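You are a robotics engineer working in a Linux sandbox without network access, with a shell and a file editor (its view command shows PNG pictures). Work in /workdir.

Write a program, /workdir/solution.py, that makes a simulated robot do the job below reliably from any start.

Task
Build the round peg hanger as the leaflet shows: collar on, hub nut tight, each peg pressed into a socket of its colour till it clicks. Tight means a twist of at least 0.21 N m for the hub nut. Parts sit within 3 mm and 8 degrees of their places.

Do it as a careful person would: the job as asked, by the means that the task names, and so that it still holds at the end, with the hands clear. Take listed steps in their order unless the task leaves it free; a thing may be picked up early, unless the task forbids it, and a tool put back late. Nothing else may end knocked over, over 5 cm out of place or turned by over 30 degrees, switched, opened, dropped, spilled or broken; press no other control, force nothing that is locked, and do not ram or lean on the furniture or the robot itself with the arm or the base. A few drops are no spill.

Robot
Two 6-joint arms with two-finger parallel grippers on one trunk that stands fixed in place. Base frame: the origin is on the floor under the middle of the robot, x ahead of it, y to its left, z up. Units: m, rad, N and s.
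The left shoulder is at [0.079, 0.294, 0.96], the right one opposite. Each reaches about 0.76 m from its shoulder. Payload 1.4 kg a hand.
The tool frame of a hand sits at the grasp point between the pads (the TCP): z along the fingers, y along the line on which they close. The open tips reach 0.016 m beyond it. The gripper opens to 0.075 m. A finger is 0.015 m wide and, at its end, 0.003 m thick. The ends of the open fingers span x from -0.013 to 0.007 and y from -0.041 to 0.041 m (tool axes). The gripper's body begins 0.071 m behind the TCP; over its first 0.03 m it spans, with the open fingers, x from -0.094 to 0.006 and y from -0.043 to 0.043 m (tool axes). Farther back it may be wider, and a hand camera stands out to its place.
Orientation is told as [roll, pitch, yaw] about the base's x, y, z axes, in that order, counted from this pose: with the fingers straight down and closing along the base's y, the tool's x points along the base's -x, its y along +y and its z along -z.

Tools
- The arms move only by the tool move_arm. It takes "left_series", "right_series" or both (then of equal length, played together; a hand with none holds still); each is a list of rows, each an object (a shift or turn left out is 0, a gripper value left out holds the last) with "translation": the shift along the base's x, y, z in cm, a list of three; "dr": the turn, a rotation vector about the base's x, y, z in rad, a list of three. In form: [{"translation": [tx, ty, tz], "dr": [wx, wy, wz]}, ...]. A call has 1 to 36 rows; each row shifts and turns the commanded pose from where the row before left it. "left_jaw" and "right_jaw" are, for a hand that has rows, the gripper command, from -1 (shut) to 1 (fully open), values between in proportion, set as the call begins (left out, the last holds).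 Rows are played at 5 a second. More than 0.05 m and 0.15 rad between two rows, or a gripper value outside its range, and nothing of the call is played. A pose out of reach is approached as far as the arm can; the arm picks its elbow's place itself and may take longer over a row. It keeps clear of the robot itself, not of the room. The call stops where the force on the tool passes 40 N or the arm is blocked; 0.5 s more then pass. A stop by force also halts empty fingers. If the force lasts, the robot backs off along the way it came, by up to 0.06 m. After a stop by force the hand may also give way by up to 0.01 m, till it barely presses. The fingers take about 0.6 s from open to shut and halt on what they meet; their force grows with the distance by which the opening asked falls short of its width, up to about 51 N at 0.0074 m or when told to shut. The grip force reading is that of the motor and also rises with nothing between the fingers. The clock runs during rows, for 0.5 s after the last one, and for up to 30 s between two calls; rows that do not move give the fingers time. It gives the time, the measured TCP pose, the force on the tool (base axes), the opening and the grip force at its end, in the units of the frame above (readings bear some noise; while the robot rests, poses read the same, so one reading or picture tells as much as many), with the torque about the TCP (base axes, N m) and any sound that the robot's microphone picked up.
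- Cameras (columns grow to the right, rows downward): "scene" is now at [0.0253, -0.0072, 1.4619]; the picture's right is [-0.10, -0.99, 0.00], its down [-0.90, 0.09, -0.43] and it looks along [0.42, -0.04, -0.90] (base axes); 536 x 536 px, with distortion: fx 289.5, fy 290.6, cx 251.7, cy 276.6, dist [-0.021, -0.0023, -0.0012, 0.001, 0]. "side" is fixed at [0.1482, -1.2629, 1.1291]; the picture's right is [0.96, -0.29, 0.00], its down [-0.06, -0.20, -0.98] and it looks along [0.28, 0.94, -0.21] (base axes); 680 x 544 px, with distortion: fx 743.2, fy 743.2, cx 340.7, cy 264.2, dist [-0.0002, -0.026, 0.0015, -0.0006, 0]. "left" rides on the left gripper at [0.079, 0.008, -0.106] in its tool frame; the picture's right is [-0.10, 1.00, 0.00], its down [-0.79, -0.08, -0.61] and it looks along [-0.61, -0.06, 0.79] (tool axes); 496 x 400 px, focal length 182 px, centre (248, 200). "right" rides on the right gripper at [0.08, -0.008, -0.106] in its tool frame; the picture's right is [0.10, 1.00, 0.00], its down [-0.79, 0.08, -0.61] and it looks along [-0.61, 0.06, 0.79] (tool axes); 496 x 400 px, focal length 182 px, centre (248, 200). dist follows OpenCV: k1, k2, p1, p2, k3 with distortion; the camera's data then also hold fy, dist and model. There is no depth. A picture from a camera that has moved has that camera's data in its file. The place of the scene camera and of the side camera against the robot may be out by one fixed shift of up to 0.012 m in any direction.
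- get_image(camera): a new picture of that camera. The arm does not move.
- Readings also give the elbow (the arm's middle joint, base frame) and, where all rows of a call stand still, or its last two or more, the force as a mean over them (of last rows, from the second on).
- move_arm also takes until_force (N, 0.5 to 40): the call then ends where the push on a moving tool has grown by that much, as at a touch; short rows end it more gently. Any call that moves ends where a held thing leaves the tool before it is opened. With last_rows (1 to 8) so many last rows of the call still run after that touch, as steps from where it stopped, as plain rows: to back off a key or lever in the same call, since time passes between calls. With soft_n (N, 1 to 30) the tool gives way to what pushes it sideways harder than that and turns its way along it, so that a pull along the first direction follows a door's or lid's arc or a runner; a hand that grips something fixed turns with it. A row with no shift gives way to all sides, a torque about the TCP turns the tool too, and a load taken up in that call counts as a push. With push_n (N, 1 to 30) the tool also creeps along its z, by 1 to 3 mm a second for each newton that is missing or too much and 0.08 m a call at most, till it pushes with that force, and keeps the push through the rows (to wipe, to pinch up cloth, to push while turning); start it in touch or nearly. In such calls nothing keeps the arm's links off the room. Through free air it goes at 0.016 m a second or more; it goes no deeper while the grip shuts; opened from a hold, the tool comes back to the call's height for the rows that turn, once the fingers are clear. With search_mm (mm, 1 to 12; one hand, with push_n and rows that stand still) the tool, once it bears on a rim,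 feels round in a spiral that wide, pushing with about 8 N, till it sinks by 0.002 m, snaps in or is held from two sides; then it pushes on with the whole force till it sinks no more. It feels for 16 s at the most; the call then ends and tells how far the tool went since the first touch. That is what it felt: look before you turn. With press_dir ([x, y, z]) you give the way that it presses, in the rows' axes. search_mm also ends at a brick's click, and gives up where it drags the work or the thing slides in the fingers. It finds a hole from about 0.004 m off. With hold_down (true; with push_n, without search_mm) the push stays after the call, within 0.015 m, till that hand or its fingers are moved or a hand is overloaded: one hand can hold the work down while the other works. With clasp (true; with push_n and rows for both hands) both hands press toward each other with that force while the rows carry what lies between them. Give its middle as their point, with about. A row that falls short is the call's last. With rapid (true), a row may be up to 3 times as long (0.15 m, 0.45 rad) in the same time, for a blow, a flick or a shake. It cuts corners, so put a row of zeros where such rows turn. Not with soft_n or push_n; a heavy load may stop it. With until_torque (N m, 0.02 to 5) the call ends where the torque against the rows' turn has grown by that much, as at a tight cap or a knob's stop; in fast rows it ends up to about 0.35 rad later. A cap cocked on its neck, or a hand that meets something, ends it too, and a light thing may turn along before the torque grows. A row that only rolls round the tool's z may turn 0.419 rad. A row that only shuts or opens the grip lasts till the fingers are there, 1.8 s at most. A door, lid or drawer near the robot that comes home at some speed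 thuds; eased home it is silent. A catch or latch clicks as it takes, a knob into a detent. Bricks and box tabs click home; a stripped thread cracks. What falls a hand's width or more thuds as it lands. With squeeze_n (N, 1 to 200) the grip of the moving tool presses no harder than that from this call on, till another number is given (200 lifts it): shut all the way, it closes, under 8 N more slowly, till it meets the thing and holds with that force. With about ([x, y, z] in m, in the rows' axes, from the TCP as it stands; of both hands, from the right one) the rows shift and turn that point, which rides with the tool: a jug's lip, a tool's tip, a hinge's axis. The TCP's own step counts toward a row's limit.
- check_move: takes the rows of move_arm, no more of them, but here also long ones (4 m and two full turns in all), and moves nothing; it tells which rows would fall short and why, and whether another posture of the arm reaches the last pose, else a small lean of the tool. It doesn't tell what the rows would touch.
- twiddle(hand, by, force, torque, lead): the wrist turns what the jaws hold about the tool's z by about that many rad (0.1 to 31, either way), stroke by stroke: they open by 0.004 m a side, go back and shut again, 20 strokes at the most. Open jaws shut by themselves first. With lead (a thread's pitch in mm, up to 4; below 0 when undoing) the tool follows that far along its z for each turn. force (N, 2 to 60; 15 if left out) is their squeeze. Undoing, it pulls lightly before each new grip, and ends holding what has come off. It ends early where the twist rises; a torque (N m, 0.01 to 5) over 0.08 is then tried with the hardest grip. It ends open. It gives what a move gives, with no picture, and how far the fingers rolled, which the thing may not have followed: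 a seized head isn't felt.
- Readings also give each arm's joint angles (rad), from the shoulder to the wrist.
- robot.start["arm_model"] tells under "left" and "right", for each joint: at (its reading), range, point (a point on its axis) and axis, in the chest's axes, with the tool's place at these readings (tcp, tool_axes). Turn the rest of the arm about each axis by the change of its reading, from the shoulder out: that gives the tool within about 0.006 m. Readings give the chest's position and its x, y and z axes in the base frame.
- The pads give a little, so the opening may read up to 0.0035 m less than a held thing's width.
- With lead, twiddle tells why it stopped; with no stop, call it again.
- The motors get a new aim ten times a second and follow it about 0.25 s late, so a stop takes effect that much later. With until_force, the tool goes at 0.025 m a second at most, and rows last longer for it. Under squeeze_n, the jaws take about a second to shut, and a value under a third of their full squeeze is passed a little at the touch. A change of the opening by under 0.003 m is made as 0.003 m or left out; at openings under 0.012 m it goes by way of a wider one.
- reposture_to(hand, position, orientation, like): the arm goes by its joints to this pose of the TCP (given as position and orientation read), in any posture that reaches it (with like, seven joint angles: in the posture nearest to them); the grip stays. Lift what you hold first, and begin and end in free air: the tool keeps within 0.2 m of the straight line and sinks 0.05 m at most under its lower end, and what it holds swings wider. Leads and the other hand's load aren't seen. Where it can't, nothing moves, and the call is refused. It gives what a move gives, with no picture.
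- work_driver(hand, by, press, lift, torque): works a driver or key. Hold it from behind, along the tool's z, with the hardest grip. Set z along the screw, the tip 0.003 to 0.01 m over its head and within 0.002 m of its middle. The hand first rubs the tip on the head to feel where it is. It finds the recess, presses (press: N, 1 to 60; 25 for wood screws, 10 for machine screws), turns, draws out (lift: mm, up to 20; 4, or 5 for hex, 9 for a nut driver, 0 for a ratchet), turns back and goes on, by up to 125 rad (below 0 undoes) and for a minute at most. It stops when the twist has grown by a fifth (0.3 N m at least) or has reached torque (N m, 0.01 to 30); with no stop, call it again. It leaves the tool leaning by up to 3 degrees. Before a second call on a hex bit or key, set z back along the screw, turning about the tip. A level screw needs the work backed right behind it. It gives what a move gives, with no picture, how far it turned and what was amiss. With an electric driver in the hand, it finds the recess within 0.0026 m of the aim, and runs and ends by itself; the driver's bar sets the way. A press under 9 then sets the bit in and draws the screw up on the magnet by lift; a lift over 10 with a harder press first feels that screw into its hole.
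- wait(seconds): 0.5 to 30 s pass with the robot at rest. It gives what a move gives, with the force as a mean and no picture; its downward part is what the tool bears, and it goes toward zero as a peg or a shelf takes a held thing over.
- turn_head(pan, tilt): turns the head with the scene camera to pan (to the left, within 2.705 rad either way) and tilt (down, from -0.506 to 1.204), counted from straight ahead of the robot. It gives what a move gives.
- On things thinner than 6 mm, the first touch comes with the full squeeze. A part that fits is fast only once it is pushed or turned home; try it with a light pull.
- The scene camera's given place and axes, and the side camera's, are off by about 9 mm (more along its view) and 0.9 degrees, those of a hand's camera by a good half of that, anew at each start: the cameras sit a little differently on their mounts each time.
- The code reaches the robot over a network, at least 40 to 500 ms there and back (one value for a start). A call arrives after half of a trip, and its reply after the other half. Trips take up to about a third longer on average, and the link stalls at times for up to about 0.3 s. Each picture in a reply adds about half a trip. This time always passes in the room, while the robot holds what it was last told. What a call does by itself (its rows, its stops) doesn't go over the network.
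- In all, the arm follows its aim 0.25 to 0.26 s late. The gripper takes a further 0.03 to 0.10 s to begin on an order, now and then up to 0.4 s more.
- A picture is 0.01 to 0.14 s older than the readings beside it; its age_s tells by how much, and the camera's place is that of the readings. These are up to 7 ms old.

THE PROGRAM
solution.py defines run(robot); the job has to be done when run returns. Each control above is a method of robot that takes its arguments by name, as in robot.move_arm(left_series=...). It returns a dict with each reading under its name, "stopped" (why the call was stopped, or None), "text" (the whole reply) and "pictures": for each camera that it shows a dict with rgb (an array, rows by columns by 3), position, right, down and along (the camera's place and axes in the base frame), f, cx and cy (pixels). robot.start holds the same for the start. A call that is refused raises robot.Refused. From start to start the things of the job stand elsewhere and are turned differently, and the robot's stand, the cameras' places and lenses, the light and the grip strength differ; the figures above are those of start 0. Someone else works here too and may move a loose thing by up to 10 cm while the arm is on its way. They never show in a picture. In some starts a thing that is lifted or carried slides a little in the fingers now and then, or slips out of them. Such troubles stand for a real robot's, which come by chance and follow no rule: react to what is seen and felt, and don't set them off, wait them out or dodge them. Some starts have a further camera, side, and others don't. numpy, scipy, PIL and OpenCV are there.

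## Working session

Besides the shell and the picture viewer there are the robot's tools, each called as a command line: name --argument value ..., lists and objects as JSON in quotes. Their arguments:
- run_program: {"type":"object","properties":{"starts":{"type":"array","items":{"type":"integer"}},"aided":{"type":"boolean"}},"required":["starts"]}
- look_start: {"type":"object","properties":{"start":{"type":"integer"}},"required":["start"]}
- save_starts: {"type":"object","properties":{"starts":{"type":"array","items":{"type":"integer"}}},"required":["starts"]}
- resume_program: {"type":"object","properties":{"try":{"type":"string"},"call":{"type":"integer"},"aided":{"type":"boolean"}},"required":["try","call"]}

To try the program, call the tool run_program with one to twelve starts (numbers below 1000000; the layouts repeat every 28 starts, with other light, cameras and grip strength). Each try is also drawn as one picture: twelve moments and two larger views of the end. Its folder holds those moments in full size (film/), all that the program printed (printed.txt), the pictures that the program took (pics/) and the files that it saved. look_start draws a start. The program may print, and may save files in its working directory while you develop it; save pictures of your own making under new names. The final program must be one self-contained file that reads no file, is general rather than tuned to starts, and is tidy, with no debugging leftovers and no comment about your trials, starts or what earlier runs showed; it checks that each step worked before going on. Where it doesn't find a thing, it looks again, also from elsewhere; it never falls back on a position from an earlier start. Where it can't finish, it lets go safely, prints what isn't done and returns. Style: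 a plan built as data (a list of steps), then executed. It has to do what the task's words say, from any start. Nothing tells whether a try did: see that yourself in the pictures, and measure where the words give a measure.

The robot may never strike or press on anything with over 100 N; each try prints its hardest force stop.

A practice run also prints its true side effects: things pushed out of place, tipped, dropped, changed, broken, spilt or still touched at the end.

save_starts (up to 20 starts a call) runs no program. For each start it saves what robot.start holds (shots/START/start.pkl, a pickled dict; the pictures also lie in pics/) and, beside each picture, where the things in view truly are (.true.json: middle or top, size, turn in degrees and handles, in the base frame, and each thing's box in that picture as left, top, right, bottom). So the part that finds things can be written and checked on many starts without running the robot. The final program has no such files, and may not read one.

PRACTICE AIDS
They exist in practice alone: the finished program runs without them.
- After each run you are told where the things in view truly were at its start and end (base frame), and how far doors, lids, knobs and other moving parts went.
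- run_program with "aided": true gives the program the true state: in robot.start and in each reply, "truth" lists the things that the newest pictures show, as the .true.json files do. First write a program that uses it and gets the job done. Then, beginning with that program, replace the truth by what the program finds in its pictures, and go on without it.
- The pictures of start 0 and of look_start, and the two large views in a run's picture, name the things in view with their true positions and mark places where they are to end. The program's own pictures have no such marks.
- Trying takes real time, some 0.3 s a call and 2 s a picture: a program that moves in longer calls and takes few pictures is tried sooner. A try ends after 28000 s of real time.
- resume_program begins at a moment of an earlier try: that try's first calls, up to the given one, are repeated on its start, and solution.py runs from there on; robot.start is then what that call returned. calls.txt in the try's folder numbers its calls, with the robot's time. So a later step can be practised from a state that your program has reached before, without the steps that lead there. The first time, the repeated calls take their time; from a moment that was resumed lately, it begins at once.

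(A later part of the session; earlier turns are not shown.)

```bash
cd /workdir && cat src/4_work.py
```

```text
# ---------------------------------------------------------------- what is where

FREE, FLAT = [0.03] * 3 + [0.1] * 3, np.array([1, 1, 1e-3, 1e-3, 1e-3, 1])
WIDE_REACHES, CLOSE_REACHES = (8, 6, 4, 2.5, 2, 2), (4, 3, 2, 2)
SEARCH = grid(spread(0.19, 0.004), spread(0.52, 0.004), [0.005]).reshape(len(spread(0.19, 0.004)), -1, 3)
Guess = namedtuple('Guess', 'fit pose')
fit_of = attrgetter('fit')


def floor_at(P):
    """The height of the mat or the table under points of the bench."""
    return np.where((np.abs(P[..., 0]) < MAT_X + 0.002) & (np.abs(P[..., 1]) < MAT_Y + 0.002), 0, TABLE_Z)


def at_rest(shape, turned, spot):
    """The pose of a part that is let down with its middle over a spot of the bench."""
    T = shift([*spot[:2], 0]) @ turned @ shift(-shape.middle)
    P = apply(T, np.vstack([points for _, points in shape.solids(np.zeros(3), False)]))
    return up((floor_at(P) - P[:, 2]).max()) @ T


class Part:
    """A part, what it is on (the bench, the wheel, an arm, or None while that isn't known) and its pose there.

    It is sunk while it is in a hole or on the stud, has a seat once that is its own, and is done once it is home there.
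    """

    def __init__(self, kind, on=None, pose=None):
        self.kind, self.shape, self.done = kind, SHAPES[kind], False
        self.put(on, pose, sunk=on is not None)

    def put(self, on, pose=None, sunk=False, seat=None):
        self.on, self.pose, self.sunk, self.seat = on, copy.copy(pose), sunk, seat

    def tip(self):
        """The end that goes in first, in the frame of what it is on."""
        return apply(self.pose, self.shape.tip)

    def play(self):
        """How far its pose may be out."""
        if isinstance(self.shape, Ring):
            return [1e-6, 1e-6, 0.002, 1e-6, 1e-6, 1e-6] if self.sunk else [0.003] * 3 + [0.05, 0.05, 1e-6]
        return [0.001, 0.001, 0.002, 0.03, 0.03, 0.1] if self.sunk else [0.002] * 3 + [0.04] * 3


class Sight:
    """A picture and the poses fitted to it: the bench in the camera's frame, the wheel on the bench, and some parts."""

    def __init__(self, work, view, bench, parts=(), arm=None):
        self.work, self.view, self.parts, self.arm = work, view, list(parts), arm
        self.poses = [bench, work.wheel] + [part.pose for part in parts]
        self.found = self.sought = np.zeros(len(self.poses))

    def scene(self, poses):
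        wheel = poses[0] @ poses[1]
        holders = {'bench': (poses[0], [0]), 'wheel': (wheel, [0, 1])}
        if self.arm:
            holders[self.arm] = (self.arm.mount, [])
        frames = [poses[0], wheel] + [holders[part.on][0] @ pose for part, pose in zip(self.parts, poses[2:])]
        standing, held = [((solids, wheel, [0, 1]), solids[0][1][-1, 2]) for solids in STUD], []
        for part in self.work.parts:
            if part.on in holders:
                T, blocks = holders[part.on]
                if part in self.parts:
                    block = 2 + self.parts.index(part)
                    T, blocks = frames[block], blocks + [block]
                else:
                    T, blocks = T @ part.pose, [] if part.kind == 'white' or part.on == 'wheel' else blocks
                thing = (part.shape.solids(inv(T)[:3, 3], part.sunk), T, blocks)
                (held if part.on is self.arm else standing).append((thing, part.pose[2, 3] + part.shape.top))
        eye, to_bench = inv(poses[0])[:3, 3], inv(poses[0])
        standing.sort(key=lambda entry: 0.05 * entry[1] - norm((to_bench @ entry[0][1])[:2, 3] - eye[:2]))
        things = [(BENCH, poses[0], [0]), (WHEEL, wheel, [0, 1])] + [thing for thing, _ in standing + held]
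        if self.arm:
            things += [(finger_solids(self.arm.width), self.arm.mount, []), (HAND_BODY, self.arm.mount, [])]
        return things, frames

    def tool(self):
        """Where the picture puts the tool, in the base frame."""
        return self.work.bench @ inv(self.poses[0]) @ self.arm.mount

    def paint(self):
        return Painting(self.view, self.scene(self.poses)[0])

    def balance(self):
        self.view.balance(self.paint().materials() == CODE['mat'])

    def fit(self, reaches, wheel=0.002):
        sigmas = [FREE, FLAT * [wheel, wheel, wheel, 1e-3, 1e-3, 10 * wheel]] + [part.play() for part in self.parts]
        self.poses, self.found, self.sought = fit_poses(self.view, self.scene, self.poses, sigmas, reaches)

    def support(self, *blocks):
        """The share of their edges that the picture bears out."""
        return self.found[list(blocks)].sum() / (self.sought[list(blocks)].sum() + 3)

    def sound(self):
        """Whether the picture bears out the bench and the wheel, as far as it shows them."""
        return self.support(0, 1) > 0.55 and all(self.support(b) > 0.4 or self.sought[b] < 80 for b in (0, 1))

    def match(self, block, frame, stages):
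        return match_colours(self.view, self.scene(self.poses)[0], block, self.poses[0] @ up(0.005), frame, stages)

    def seek_camera(self):
        """Turns the camera till the model's colours lie on the picture's."""
        step = 3 / self.view.f
        stages = [grid([0], [0], [0], spread(0.15, step), spread(0.15, step), spread(0.1, 0.05)),
                  grid([0], [0], [0], spread(step, step / 2), spread(step, step / 2), spread(0.024, 0.012))]
        self.poses[0] = self.match(0, np.eye(4), stages) @ self.poses[0]

    def seek_wheel(self, distance):
        """Shifts and turns the wheel till its colours lie on the picture's."""
        stages = [planar(distance, 0.006, [0]), planar(0.004, 0.002, spread(np.pi / 2, 0.03))]
        self.poses[1] = self.poses[1] @ self.match(1, self.poses[0] @ self.poses[1], stages)

    def alone(self, shape, T, sunk=False):
        """The picture around one part at T (camera frame), and the things to paint there."""
        return (self.view.window(apply(T, shape.middle), shape.surround + 0.035),
                [(shape.solids(inv(T)[:3, 3], sunk), T, [0]), (finger_solids(self.arm.width), self.arm.mount, [])])

    def slid(self, shape, frame, pose, shifts, sunk=False):
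        """A part's pose in a frame (camera frame) after the one of the shifts that fits the picture best."""
        fits = match_shape(*self.alone(shape, frame @ pose, sunk), frame, shifts)
        return Guess(fits.max(), shift(shifts[fits.argmax()]) @ pose)

    def follow(self, part):
        """The pose of a loose part that may have shifted a little on the bench."""
        near = self.slid(part.shape, self.poses[0], part.pose, lattice(0.008, 0.008, 0, 0.001))
        return self.slid(part.shape, self.poses[0], near.pose, lattice(0.001, 0.001, 0, 0.00025))

    def in_hand(self, part):
        """How well a held part fits the picture as it was taken, and the best fit if it has slid between the fingers."""
        def best(pose, angles, reach, step):
            return max((self.slid(part.shape, self.arm.mount, ry(a) @ pose, lattice(reach, 0.0005, reach, step)) for a in angles), key=fit_of)
        same = best(part.pose, spread(0.015, 0.015), 0.001, 0.0005)
        slid = best(best(part.pose, spread(0.9, 0.05), 0.012, 0.001).pose, spread(0.045, 0.015), 0.003, 0.0005)
        note('in hand %.2f %.2f' % (same.fit, slid.fit), untwist(slid.pose @ inv(part.pose))[[0, 2, 4]] * 1000)  # DEV
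        return same, slid

    def on_seat(self, part, heights):
        """The pose of a part on the wheel at the one of the heights that fits best."""
        wheel, shifts = self.poses[0] @ self.poses[1], lattice(0.0004, 0.0004, 0.001, 0.0004)
        return max((self.slid(part.shape, wheel, up(z - part.pose[2, 3]) @ part.pose, shifts, True) for z in heights), key=fit_of)

    def bare_tops(self):
        """The pixels where the model has the bare mat, the bare table, and nothing at all."""
        painting = self.paint()
        return painting.materials() == CODE['mat'], painting.solid[::2, ::2] == 1, painting.solid[::2, ::2] == 0

    def contrast(self, shape):
        """For each place of the search grid, how much more it has a part's colour than all around it."""
        red, yellow, bright = np.moveaxis(self.view.look, -1, 0)
        toward = {'black': -bright, 'white': bright, 'orange': np.maximum(red, 0), 'red': np.maximum(red, 0),
                  'yellow': np.maximum(yellow, 0), 'blue': np.maximum(-yellow, 0)}[shape.material].astype(np.float32)
        mat, table, _ = tops = self.bare_tops()
        for top, sampled in ((mat, mat), (~mat, table)):
            toward[top] -= np.median(toward[sampled]) if sampled.any() else 0
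        if shape.material in ('black', 'white'):
            toward = np.minimum(toward, toward * ramp(np.hypot(red, yellow), 0.09, 0.05))
        bare = cv2.erode(sum(tops).astype(np.float32), np.ones((3, 3)))
        P = apply(self.poses[0], SEARCH.reshape(-1, 3))
        across = np.cross(P, [0, 1, 0])
        axes = np.stack([across, np.cross(P, across)], 1)
        axes /= norm(axes, axis=2, keepdims=True)

        def around(radius, count):
            points = P[:, None] + radius * apply(rz(circle(count)), [1, 0, 0])[:, :2] @ axes
            uv = np.where(points[..., 2:] > NEAR, self.view.pixels(points), -9)
            return sample(toward, uv), sample(bare, uv) > 0.5
        (inner, bare_inner), (outer, bare_outer) = around(shape.core, 8), around(shape.surround, 12)
        inside = (inner * bare_inner).sum(1) / np.maximum(bare_inner.sum(1), 1)
        outside = np.sort(np.where(bare_outer, outer, -9), 1)[:, -3:].mean(1)
        score = np.where((bare_inner.sum(1) > 2) & (bare_outer.sum(1) > 4), inside - outside, 0) * np.sqrt(bare_inner.mean(1))
        return cv2.GaussianBlur(score.reshape(SEARCH.shape[:2]), (0, 0), 0.7)

    def roundness(self):
        """For each place of the search grid, how well the picture shows the collar's top there: a rim around a dark, grey bore."""
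        bare = cv2.erode(sum(self.bare_tops()).astype(np.float32), np.ones((3, 3)))
        P = apply(self.poses[0], cv2.resize(SEARCH, None, fx=4, fy=4) * [1, 1, 0] + [0, 0, RING_HEIGHT])
        uv = np.where(P[..., 2:] > NEAR, self.view.pixels(P), -9)
        bright = cv2.GaussianBlur(np.sqrt(self.view.rgb.mean(2)), (0, 0), 0.5)
        slope, way = (cv2.Sobel(image, -1, 1, 0) + 1j * cv2.Sobel(image, -1, 0, 1) for image in (bright, sample(bright, uv)))
        power = np.abs(slope) ** 2
        edge = sample(bare * power / (power + 6 * np.median(power) + 1e-6), uv)
        offsets = np.add.outer(1j * spread(18, 1), spread(18, 1))

        def along_circle(weight, radius, order):
            band = np.exp(-0.5 * ((np.abs(offsets) - radius) / 0.6) ** 2)
            return np.maximum(0, sum(cv2.filter2D(weight * wave(order * np.angle(way)), -1, band * wave(order * np.angle(offsets)))
                                     for wave in (np.cos, np.sin))) / band.sum()
        grey = sample(ramp(norm(self.view.look[..., :2], axis=2), 0.12, 0.07), uv)
        score = np.sqrt(along_circle(edge, 15, 2) * along_circle(edge * grey, 4.3, 1))
        return cv2.dilate(score, np.ones((4, 4)))[2::4, 2::4]


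def make_out(sights, shape, spot):
    """The pose near a spot of the bench at which a loose part fits the pictures best, and how well (0 to 1)."""
    eyes = np.array([inv(sight.poses[0])[:3, 3] for sight in sights])

    def crossed(turned):
        apart = [sight.slid(shape, sight.poses[0], at_rest(shape, turned, spot), lattice(0.02, 0.02, 0, 0.0012)) for sight in sights]
        middles = np.array([apply(guess.pose, shape.middle) for guess in apart])
        rays = (middles - eyes) / norm(middles - eyes, axis=1, keepdims=True)
        across = np.eye(3) - rays[:, :, None] * rays[:, None] + np.diag([0, 0, 0.01])
        middle = np.linalg.solve(across.sum(0), np.einsum('kij,kj->i', across, middles))
        return Guess(np.mean([guess.fit for guess in apart]), shift(middle) @ turned @ shift(-shape.middle))

    def slid(T, reach, step, rests):
        shifts = lattice(reach, reach, 0 if rests else reach, step)
        fits = np.mean([match_shape(*sight.alone(shape, sight.poses[0] @ T), sight.poses[0], shifts) for sight in sights], 0)
        return Guess(fits.max(), shift(shifts[fits.argmax()]) @ T)

    def refined(guess):
        T, flat = guess.pose, abs(guess.pose[2, 2]) > 0.9999
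        if flat:
            T = slid(at_rest(shape, shift(-T[:3, 3]) @ T, apply(T, shape.middle)), 0.006, 0.001, True).pose
        for angle in () if flat else (0.15, 0.1, 0.05, 0.025):
            turns = shift(shape.middle) @ twist(angle * np.vstack([np.eye(6)[3:], -np.eye(6)[3:], np.zeros(6)])) @ shift(-shape.middle)
            T = max((slid(T @ R, 0.002, 0.0007, len(sights) < 2) for R in turns), key=fit_of).pose
        fit, T = slid(T, 0.001, 0.00025, flat or len(sights) < 2)
        tint = max(match_tint(*sight.alone(shape, sight.poses[0] @ T), shape.material) for sight in sights)
        return Guess((fit + shape.favour(T)) * tint, T)
    guesses = sorted(map(crossed, shape.found_in), key=lambda guess: guess.fit + shape.favour(guess.pose))
    return max(map(refined, guesses[-6:]), key=fit_of)


def likely_spots(sights, kind):
    """Places on the bench where a part of this kind may lie, the likeliest first."""
    score = np.zeros(SEARCH.shape[:2])
    for sight in sights:
        score += sight.contrast(SHAPES[kind])
        if kind == 'collar':
            score += 0.5 * np.maximum(sight.roundness() - 0.35, 0)
    peaks = (score == cv2.dilate(score, np.ones((15, 15)))) & (score > 0.015)
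    likely_spots.scores = np.sort(score[peaks])[::-1]  # DEV
    return SEARCH[peaks][np.argsort(-score[peaks])]


class Work:
    """The bench (mat and racks) in the base frame, the wheel on it, and the parts."""

    def __init__(self):
        self.bench, self.wheel = shift([0.45, 0, 0.75]), np.eye(4)
        self.parts = [Part('collar'), Part('nut')]

    def frame(self, on):
        return self.bench if on == 'bench' else self.bench @ self.wheel if on == 'wheel' else on.tool()

    def where(self, part):
        return self.frame(part.on) @ part.pose

    def find_bench(self, view):
        """Finds the wheel and the mat in a picture of the head's camera."""
        sight = Sight(self, view, inv(view.told) @ self.bench)
        sight.poses[0] = sight.poses[0] @ sight.match(1, sight.poses[0], [planar(0.3, 0.008, [0]), planar(0.008, 0.002, [0])])
        sight.poses[0] = sight.poses[0] @ sight.match(0, sight.poses[0], [planar(0, 1, spread(0.8, 0.02))])
        sight.balance()
        sight.seek_wheel(0.012)
        sight.fit((5, 4, 3, 2, 2, 2), wheel=0.01)
        sight.balance()
        return sight

    def read_racks(self, sight):
        """Lists the pegs in the racks by their colours."""
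        eye = inv(sight.poses[0])[:3, 3]
        order = np.argsort(-norm(RACK_HOLES[:, :2, 3] - eye[:2], axis=1))
        painting = Painting(sight.view, [(SHAPES['red'].body[3:], sight.poses[0] @ RACK_HOLES[i], [i]) for i in order])
        for i, hole in enumerate(RACK_HOLES):
            look = sight.view.look[painting.moved_by(i)]
            shares = [0.15] + [likeness(look, colour).sum() / (len(look) + 5) for colour in COLOURS[1:]]
            self.parts.append(Part(COLOURS[np.argmax(shares)], 'bench', hole))
```

```bash
cd /workdir && cat src/5_arm.py src/6_plan.py
```

```text
# ---------------------------------------------------------------- moving an arm

STIFFNESS = np.array([80.0, 80, 80, 10, 10, 10])
# A joint's give under load, in the motor and behind it; and how far friction holds it back.
GIVE = 1 / STIFFNESS + 1 / np.array([2000.0, 2000, 2000, 80, 80, 80])
LAG = np.array([4.0, 11, 10, 6, 7, 6]) / 1000
BACKLASH = np.array([0.004, 0, 0, 0, 0, 0])
ROW_SHIFT, ROW_TURN, MOST_ROWS = 0.046, 0.14, 36
SPARE_STRETCH = 0.003


class Arm:
    """One arm: its command (aim), its readings (q) and what its camera has told about their error."""

    def __init__(self, robot, hand):
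        self.robot, self.hand = robot, hand
        self.take(robot.start)
        self.aim, self.in_step, self.opening, self.heard = self.q.copy(), False, FULL_OPENING, ''
        self.lag, self.way = np.array([LAG, LAG]), np.zeros(6)
        self.offset, self.bend, self.checked, self.failed_at = np.zeros(3), np.zeros(6), False, []
        self.mount = self.told_mount = inv(View(robot.start['pictures'][hand]).told) @ read_pose(robot.start, hand)

    def take(self, reply):
        self.reply = reply
        self.q = read_joints(reply, self.hand)
        self.width = reply[self.hand + '_width']

    def view(self):
        return View(self.robot.get_image(camera=self.hand)['pictures'][self.hand])

    def fit_mount(self, view):
        """How far the camera sits off its told place on the hand, from the open fingers' outline, and how far to trust that."""
        def scene(poses):
            return [(finger_solids(self.width), poses[0], [0]), (HAND_BODY, poses[0], [])], poses
        steps = spread(0.0135, 0.0015)
        start = self.told_mount @ match_outline(view, scene([self.told_mount])[0], 0, self.told_mount, grid(steps, steps, steps, [0], [0], [0]))[0]
        (mount,), found, sought = fit_poses(view, scene, [start], [[0.004] * 3 + [0.002] * 3], (3, 2.5, 2, 2), [self.told_mount])
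        return untwist(inv(self.told_mount) @ mount), (found[0] / (sought[0] + 1)) ** 8

    def find_mount(self):
        fits, weights = zip(self.fit_mount(View(self.robot.start['pictures'][self.hand])), self.fit_mount(self.view()))
        note('mounts', np.array(fits)[:, :3].ravel() * 1000, np.array(weights) ** .125 * 100)  # DEV
        self.mount = self.told_mount @ twist(np.average(fits, axis=0, weights=np.add(weights, 1e-9)))

    def tool(self, q=None):
        """The tool's true pose."""
        return shift(self.offset) @ forward(self.hand, (self.q if q is None else q) + self.bend)

    def motors(self, T):
        """The readings at which the tool truly is at T, and the stretch that is then left over."""
        q, spare = inverse(self.hand, shift(-self.offset) @ T, SPARE_STRETCH)
        return q - self.bend, spare

    def correct(self, T):
        """Takes in that the tool truly is at T."""
        forearm = joint_frames(self.hand, self.q * [1, 1, 1, 0, 0, 0])[-1]
        self.bend[3:] = wrist_angles(inv(forearm) @ T @ inv(FLANGE)) - self.q[3:]
        self.offset = self.offset + T[:3, 3] - self.tool()[:3, 3]
        self.checked = True

    def give(self, q, force, point):
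        """How far the commands must lead the joints for a point of the tool to press down with this force."""
        return -force * jacobian(self.hand, q + self.bend, point)[..., 2] * GIVE

    def play(self, aims, opening=None, check=False):
        """Plays joint commands as rows, and raises Trouble if they would not be, or were not, followed to the end."""
        self.opening = self.opening if opening is None else opening
        steps, last, self.heard = [], self.aim, ''
        for aim in np.clip(aims, LOW + 0.02, HIGH - 0.02):
            x = step_between(forward(self.hand, last), forward(self.hand, aim))
            count = int(max(norm(x[:3]) / ROW_SHIFT, norm(x[3:]) / ROW_TURN)) + 1
            steps += list(np.linspace(last, aim, count + 1)[1:])
            last = aim
        for i in range(0, len(steps), MOST_ROWS):
            some = steps[i:i + MOST_ROWS]
            poses = forward(self.hand, np.array([self.aim] + some))
            rows = {self.hand + '_series': [{'translation': (100 * x[:3]).tolist(), 'dr': x[3:].tolist()} for x in map(step_between, poses, poses[1:])]}
            if check and any('fall short' in key for key in self.robot.check_move(**rows)):
                raise Trouble('the %s arm has no room to press there' % self.hand)
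            self.take(self.robot.move_arm(**rows, **{self.hand + '_jaw': 2 * self.opening / FULL_OPENING - 1}))
            self.aim = some[-1]
            self.heard += self.reply.get('heard', '')
            fault = self.reply['stopped'] or next((key for key in self.reply if 'out of reach' in key), None)
            if fault:
                self.aim, self.in_step = self.q.copy(), False
                raise Trouble(fault)

    def grip(self):
        self.play([self.aim] * 3, 0)

    def let_go(self, opening):
        """Opens the fingers, but first takes any load off the arm, which would else spring forward."""
        if norm(step_between(forward(self.hand, self.q), forward(self.hand, self.aim))[:3]) > 0.018:
            self.play([self.q] * 2)
        self.play([self.q] * 3, opening)

    def twist_felt(self):
        return self.reply[self.hand + '_ft_torque'][2]

    def jump(self, T):
        """Goes to a pose by the joints, which also puts the robot's command in step with the aim."""
        q = self.motors(T)[0]
        T = forward(self.hand, q)
        angles = Rotation.from_matrix((T @ DOWN)[:3, :3]).as_euler('xyz')
        self.take(self.robot.reposture_to(hand=self.hand, position=T[:3, 3].tolist(), orientation=angles.tolist()))
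        self.aim, self.in_step = (self.q.copy(), False) if self.reply['stopped'] else (q, True)

    def line(self, A, B, step, straight=True):
        """Tool poses along a move that starts and ends gently: straight, or as the joints swing."""
        qa, qb = self.motors(A)[0], self.motors(B)[0]
        count = int(1.4 * max(norm(B[:3, 3] - A[:3, 3]) / step, np.abs(qb - qa)[3:].max() / 0.13)) + 1
        t = np.arange(1, count + 1)[:, None] / count
        t = t - 0.4 * np.sin(2 * np.pi * t) / (2 * np.pi)
        poses = self.tool(qa + (qb - qa) * t)
        if straight:
            poses[:, :3, 3] = A[:3, 3] + (B[:3, 3] - A[:3, 3]) * t
        return poses

    def led(self, path):
        """Commands for a path of joint angles. A joint that moves is led by what its friction holds back; one that rests is eased."""
        aims, last = [], self.q
        for q in path:
            moves = np.abs(q - last) > 0.0004
            self.way, last = np.where(moves, np.sign(q - last), self.way), np.where(moves, q, last)
            aims.append(q + self.way * (np.where(self.way > 0, self.lag[1], self.lag[0]) - 0.7 * LAG * (last == self.q)))
        return np.array(aims)

    def glide(self, path, opening=None):
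        """Follows a path of joint angles through free air, and learns the friction from where it ends."""
        moved = np.abs(np.array(path) - self.q).max(0) > 0.001
        self.play(self.led(path), opening)
        for j in np.flatnonzero(moved):
            side = int(self.way[j] > 0)
            seen = np.clip(self.way[j] * (self.aim[j] - self.q[j]), -0.7 * LAG[j], 2.8 * LAG[j])
            self.lag[side, j] += 0.7 * (seen - self.lag[side, j])

    def travel(self, poses, opening=None, step=0.04):
        path = np.vstack([self.line(A, B, step) for A, B in zip([self.tool()] + poses, poses)])
        self.glide(self.motors(path)[0], opening)

    def miss(self, T, point):
        return apply(T, point) - apply(self.tool(), point)

    def nudge(self, T, point, height=0.001):
        """One short move that brings a point of the tool to where T puts it. Joints that would do more harm than good stay put."""
        goal = self.motors(T)[0]
        J = jacobian(self.hand, goal + self.bend, point) / [0.0003, 0.0003, height, 0.02, 0.02, 0.03]
        used = np.array(list(itertools.product((0, 1), repeat=6)))
        A = used[:, :, None] * J
        left = (goal - self.q) @ J
        steps = np.linalg.solve(A @ A.swapaxes(1, 2) + np.eye(6), (A @ left)[..., None])[..., 0]
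        doubt = np.where(np.sign(steps) == self.way, 0.15 * LAG, 0.35 * LAG + BACKLASH) * used
        step = steps[np.argmin(((steps @ J - left) ** 2).sum(1) + doubt ** 2 @ (J ** 2).sum(1))]
        count = int(norm(self.miss(T, point)) / 0.012) + 1
        self.glide(np.linspace(self.q, self.q + step, count + 1)[1:])

    def settle(self, T, point, across, height, tries=4):
        """Nudges till the point is within the given distances of its place, as far as the readings tell."""
        for _ in range(tries):
            miss = self.miss(T, point)
            if norm(miss[:2]) < across and abs(miss[2]) < height:
                return
            self.nudge(T, point, height / 1.5)
            note('nudge', miss * 1000, '->', self.miss(T, point) * 1000)  # DEV

    def slant(self, point):
        """How a point of the tool shifts, and the joints turn, for each metre that the shoulder alone lifts it."""
        shifts = jacobian(self.hand, self.q + self.bend, point)[1, :3]
        return shifts / shifts[2], np.eye(6)[1] / shifts[2]

    def press(self, poses, forces, point):
        """Moves through tool poses while a point of the tool bears down with the given forces."""
        path = self.motors(np.array(poses))[0]
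        self.play(self.led(path) + self.give(path, np.reshape(forces, (-1, 1)), point), check=np.max(forces) > 0)


# ---------------------------------------------------------------- choosing how to hold a part

TILTS = np.radians(np.r_[-180:-50:10, -50:70:5, 70:180:10])
BASE_PLATE, COLUMN_RADIUS = np.array([0.166, 0.434, 0.861]), 0.07
BACKDROP_X = 0.178


def hold_at(height, face, tilt, pad):
    """The tool's pose in a part's frame, with a point of the pads on the part's axis."""
    return up(height) @ rz(face) @ ry(-np.asarray(tilt)) @ DOWN @ shift(-pad)


def holds_of(shape):
    """The ways to hold a part, and how awkward each one is in itself."""
    pad, face, tilt = grid(range(len(shape.pads)), shape.faces, TILTS).T
    return (hold_at(shape.grip_z, face, tilt, shape.pads[pad.astype(int)]),
            np.minimum(0.5 * ((tilt - shape.easy_tilt) / 0.6) ** 2, 3) + (face != 0) + 4 * pad)


def pinch(margin, least, wanted):
    """A cost that is nothing with a wide margin, 1 with the least one and endless beyond."""
    return np.where(margin < least, np.inf, ramp(margin, wanted, least) ** 2)


class Room:
    """What a hand has to keep clear of."""

    def __init__(self, work, without=None):
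        self.bench = work.bench
        balls = [apply(work.bench, BENCH_BALLS), apply(work.frame('wheel'), WHEEL_BALLS)]
        balls += [apply(work.where(part), part.shape.balls) for part in work.parts if part.on in ('bench', 'wheel') and part is not without]
        self.balls = cKDTree(np.vstack(balls))

    def gaps(self, points):
        """For points in the base frame, the gap to the things around and the one to the top below."""
        P = apply(inv(self.bench), points)
        x, _, z = np.moveaxis(P, -1, 0)
        things = self.balls.query(points, distance_upper_bound=0.04)[0] - BALL
        backdrop = np.maximum(BACKDROP_X - x, (z - 0.06 - 1.5 * (x - BACKDROP_X)) / 1.8)
        return np.minimum(things, backdrop), z - floor_at(P)

    def cost(self, arm, T, opening, force=0.0, rise=0.03):
        """How tight it is for an arm to stand at each of these tool poses, to press there and to rise from there."""
        shape, T = T.shape[:-2], T.reshape(-1, 4, 4)
        q, spare = arm.motors(T)
        cost = (pinch(np.minimum(spare, arm.motors(up(rise) @ T)[1]), 0.003, 0.04)
                + pinch(np.minimum(q - LOW, HIGH - q).min(1), 0.1, 0.35))
        ok = np.flatnonzero(cost < np.inf)
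        hand = hand_points(opening)
        pressing = q[ok] + arm.give(q[ok], force, np.array([0, 0, 0.03]))
        P = apply(forward(arm.hand, pressing), hand)
        plate = (np.abs(P) - BASE_PLATE).max(2)
        column = np.maximum(norm(P[..., :2] - arm_base(arm.hand)[:2], axis=2) - COLUMN_RADIUS, P[..., 2] - 1.1)
        cost[ok] += pinch(np.minimum(plate, column).min(1), 0.002, 0.02) + pinch(np.minimum(pressing - LOW, HIGH - pressing).min(1), 0.03, 0.1)
        ok = np.flatnonzero(cost < np.inf)
        things, floor = self.gaps(apply(T[ok], hand))
        tips = hand[:, 2] > -0.02
        cost[ok] += (2 * pinch(np.minimum(things, np.where(tips, 1, floor - 0.005)).min(1), 0.003, 0.018)
                     + pinch(floor.min(1), 0.0005, 0.003))
        for failed in arm.failed_at:
            cost += 3 * ramp(norm(apply(T, hand[::9]) - apply(failed, hand[::9]), axis=2).mean(1), 0.04, 0.01)
        return cost.reshape(shape)

    def view_cost(self, eyes, spot, earlier):
        """How badly a spot shows from each of these places: hidden, from too steep or too flat, or as in an earlier sight."""
        ends = apply(self.bench, disc(0.012, 0.004, 0.016, *spot[:2], sides=4) + [0, 0, floor_at(spot)])
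        lines = eyes[:, None] - ends
        lines /= norm(lines, axis=2, keepdims=True)
        hidden = (np.minimum(*self.gaps(ends[:, None] + lines[:, :, None] * np.arange(0.004, 0.12, 0.008)[:, None])) < 0).any(2)
        cost = 4 * hidden.mean(1) + ((np.arccos(lines[:, 0, 2]) - 0.65) / 0.4) ** 2
        for sight in earlier:
            line = (self.bench @ inv(sight.poses[0]))[:3, 3] - ends[0]
            cost += 5 * ramp(lines[:, 0] @ line / norm(line), 0.3, 1)
        return cost

    def best_spins(self, arm, shape, places, holds, force=0.0):
        """For each place of a part and each hold: the least cost over the turns that leave the part alike, and that turn."""
        cost = self.cost(arm, np.array(places)[:, None, None] @ shape.spins[:, None] @ holds, shape.opening, force)
        return cost.min(1), shape.spins[cost.argmin(1)]
```

```bash
cd /workdir && cat src/7_job.py
```

```text
# ---------------------------------------------------------------- getting about and seeing

SAFE_Z = 0.115
POOR_FIT, FAIR_FIT, PLAIN_FIT = 0.33, 0.45, 0.85


class Station:
    """The robot at the work: moves its arms about and keeps the model of the work true to its pictures."""

    def __init__(self, robot):
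        self.robot, self.work = robot, Work()
        self.arms = [Arm(robot, hand) for hand in SIDE]
        self.active, self.aimed_at, self.sights, self.seen_from_head = None, None, [], None

    def held(self, arm):
        return next((part for part in self.work.parts if part.on is arm), None)

    def raised(self, arm, T):
        """Tool poses lifted till the hand and what it holds pass over everything on the bench."""
        part = self.held(arm)
        points = np.vstack([hand_points(arm.opening)] + ([apply(part.pose, part.shape.balls)] if part else []))
        lowest = apply(T, points)[..., 2].min(-1) - BALL
        return up(np.maximum(self.work.bench[2, 3] + SAFE_Z - lowest, 0)) @ T

    def fly(self, arm, T, opening=None):
        """Up, across and down to a tool pose, with the other arm out of the way."""
        if self.active is not arm:
            self.park()
        self.active = arm
        if not arm.in_step:
            self.rise(arm)
        A, B = self.raised(arm, arm.tool()), self.raised(arm, T)
        path = [arm.line(arm.tool(), A, 0.04), self.raised(arm, arm.line(A, B, 0.04, straight=False)), arm.line(B, T, 0.03)]
        arm.glide(arm.motors(np.vstack(path))[0], opening)

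    def rise(self, arm):
        arm.travel([self.raised(arm, arm.tool())], step=0.02)
        if not arm.in_step:
            arm.jump(arm.tool())

    def rest_pose(self, arm):
        return shift(arm_base(arm.hand)) @ rz(0.85 * SIDE[arm.hand]) @ shift([0.28, 0, 0.02]) @ DOWN

    def park(self):
        if self.active:
            self.fly(self.active, self.rest_pose(self.active))
        self.active = None

    def glance(self, arm, part=None):
        """Takes a picture from a hand and lays the model over it."""
        view = arm.view()
        for searches in range(3):
            sight = Sight(self.work, view, arm.mount @ inv(arm.tool()) @ self.work.bench, [part] if part else [], arm)
            sight.balance()
            if searches or not arm.checked:
                sight.seek_camera()
                sight.balance()
            if searches > 1:
                sight.seek_wheel(0.12)
            sight.fit(WIDE_REACHES)
            jump = sight.tool()[:3, 3] - arm.tool()[:3, 3]
            note('look', searches, sight.found.astype(int), sight.sought.astype(int), 'jump', jump * 1000, 'wheel', untwist(sight.poses[1])[[0, 1, 5]] * 1000, *([untwist(inv(part.pose) @ sight.poses[2]) * 1000] if part else []))  # DEV
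            keep(sight)  # DEV
            if sight.sound() and norm(jump) < (0.03 if arm.checked else 0.06):
                return sight
        raise Trouble('the %s camera does not make out the work' % arm.hand)

    def look(self, arm, part=None):
        """Corrects by a picture where a hand and the wheel are."""
        sight = self.glance(arm, part)
        arm.correct(sight.tool())
        self.work.wheel = sight.poses[1]
        return sight

    def look_from_above(self):
        """A picture from the head with the arms out of the way; it tells where the wheel is."""
        self.park()
        for searches in range(2):
            view = View(self.robot.get_image(camera='scene')['pictures']['scene'])
            sight = Sight(self.work, view, self.seen_from_head)
            sight.balance()
            if searches:
                sight.seek_wheel(0.13)
            sight.fit((3, 2, 2, 2), wheel=0.005)
            note('head', sight.found.astype(int), sight.sought.astype(int), 'wheel', untwist(sight.poses[1])[[0, 1, 5]] * 1000)  # DEV
            keep(sight)  # DEV
            if sight.support(1) > 0.35:
                self.work.wheel = sight.poses[1]
                return sight
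        raise Trouble('the wheel is not in sight')

    def look_toward(self, spot, distance, arms, earlier=()):
        """Looks at a spot of the bench from the pose that best shows it between the fingers."""
        yaw, tilt = grid(circle(24), np.radians(np.arange(-50, 51, 10))).T
        room, choices = Room(self.work), []
        for arm in arms:
            poses = self.raised(arm, self.work.bench @ shift(spot) @ hold_at(0, yaw, tilt, distance * inv(arm.mount)[:3, 2]))
            cost = (room.cost(arm, poses, FULL_OPENING, rise=0) + room.view_cost((poses @ inv(arm.mount))[:, :3, 3], np.array(spot), earlier)
                    + 0.5 * tilt ** 2 + 0.1 * arm.motors(poses)[0][:, 5] ** 2)
            choices.append((cost.min() + 0.5 * (arm is not self.active), arm, poses[cost.argmin()]))
        cost, arm, self.aimed_at = min(choices, key=lambda choice: choice[0])
        if cost == np.inf:
            raise Trouble('no hand can look there')
        self.fly(arm, self.aimed_at, FULL_OPENING)
        if not arm.checked:
            arm.find_mount()
        return self.look(arm)

    def survey(self):
        """Finds the work from the head, then checks each hand against it."""
        self.work = Work()
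        for arm in self.arms:
            arm.jump(self.rest_pose(arm))
        for pan, tilt in ((0, 1.05), (-0.35, 0.95), (0.35, 0.95), (0, 0.75)):
            self.robot.turn_head(pan=pan, tilt=tilt)
            view = View(self.robot.get_image(camera='scene')['pictures']['scene'])
            sight = self.work.find_bench(view)
            keep(sight)  # DEV
            if min(sight.support(0), sight.support(1)) > 0.35:
                break
        else:
            raise Trouble('the wheel and its mat are not in sight')
        seen = view.told @ sight.poses[0]
        self.work.bench = shift(seen[:3, 3]) @ rz(np.arctan2(seen[1, 0], seen[0, 0]))
        self.work.wheel, self.seen_from_head = sight.poses[1], sight.poses[0]
        self.work.read_racks(sight)
        note('bench', untwist(self.work.bench) * 1000, ''.join(p.kind[0] for p in self.work.parts))  # DEV
        self.sights = [sight] + [self.look_toward([0, 0.2 * SIDE[arm.hand], 0], 0.2, [arm]) for arm in self.arms[::-1]]

    def examine(self, part, spot):
        """Looks closely for a loose part at a spot or beside it; unless it plainly lies flat, from a second side too."""
        for _ in range(2):
            sights = [self.look_toward(spot, 0.12, self.arms)]
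            spots = [spot] + [seen for seen in likely_spots(sights, part.kind)[:2] if 0.015 < norm(seen - spot) < 0.15]
            guess = max((make_out(sights, part.shape, near) for near in spots), key=fit_of)
            spot, aimed = apply(guess.pose, part.shape.middle), spot
            note('find', part.kind, aimed[:2] * 1000, 'fit %.2f' % guess.fit, spot * 1000, 'axis', guess.pose[:3, 2] * 100)  # DEV
            if guess.fit < FAIR_FIT or norm(spot - aimed) < 0.04:
                break
        if guess.fit > POOR_FIT and (guess.fit < PLAIN_FIT or guess.pose[2, 2] < 0.9999):
            guess = make_out(sights + [self.look_toward(spot, 0.12, self.arms, sights)], part.shape, spot)
            note('find', part.kind, aimed[:2] * 1000, 'fit %.2f' % guess.fit, apply(guess.pose, part.shape.middle) * 1000, 'axis', guess.pose[:3, 2] * 100, 'two')  # DEV
        return guess

    def find(self, part):
        """Finds a loose part: by the latest pictures, else by new ones from the head and from all over the bench."""
        tried, best = [], Guess(0, None)
        for area in [None, 'all'] + list(grid([-0.08, 0.08], [0, 0.2, -0.2, 0.38, -0.38], [0])):
            if area is not None:
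                self.sights = [self.look_from_above() if isinstance(area, str) else self.look_toward(area, 0.2, self.arms)]
            fresh = [spot for spot in likely_spots(self.sights, part.kind) if all(norm(spot - old) > 0.02 for old in tried)]
            for spot in fresh[:2]:
                tried.append(spot)
                best = max(best, self.examine(part, spot), key=fit_of)
                if best.fit > FAIR_FIT + (part.kind != 'nut') * max(0.2 - 0.04 * len(tried), 0):
                    return part.put('bench', best.pose)
        raise Trouble('the %s part is nowhere to be seen' % part.kind)
```

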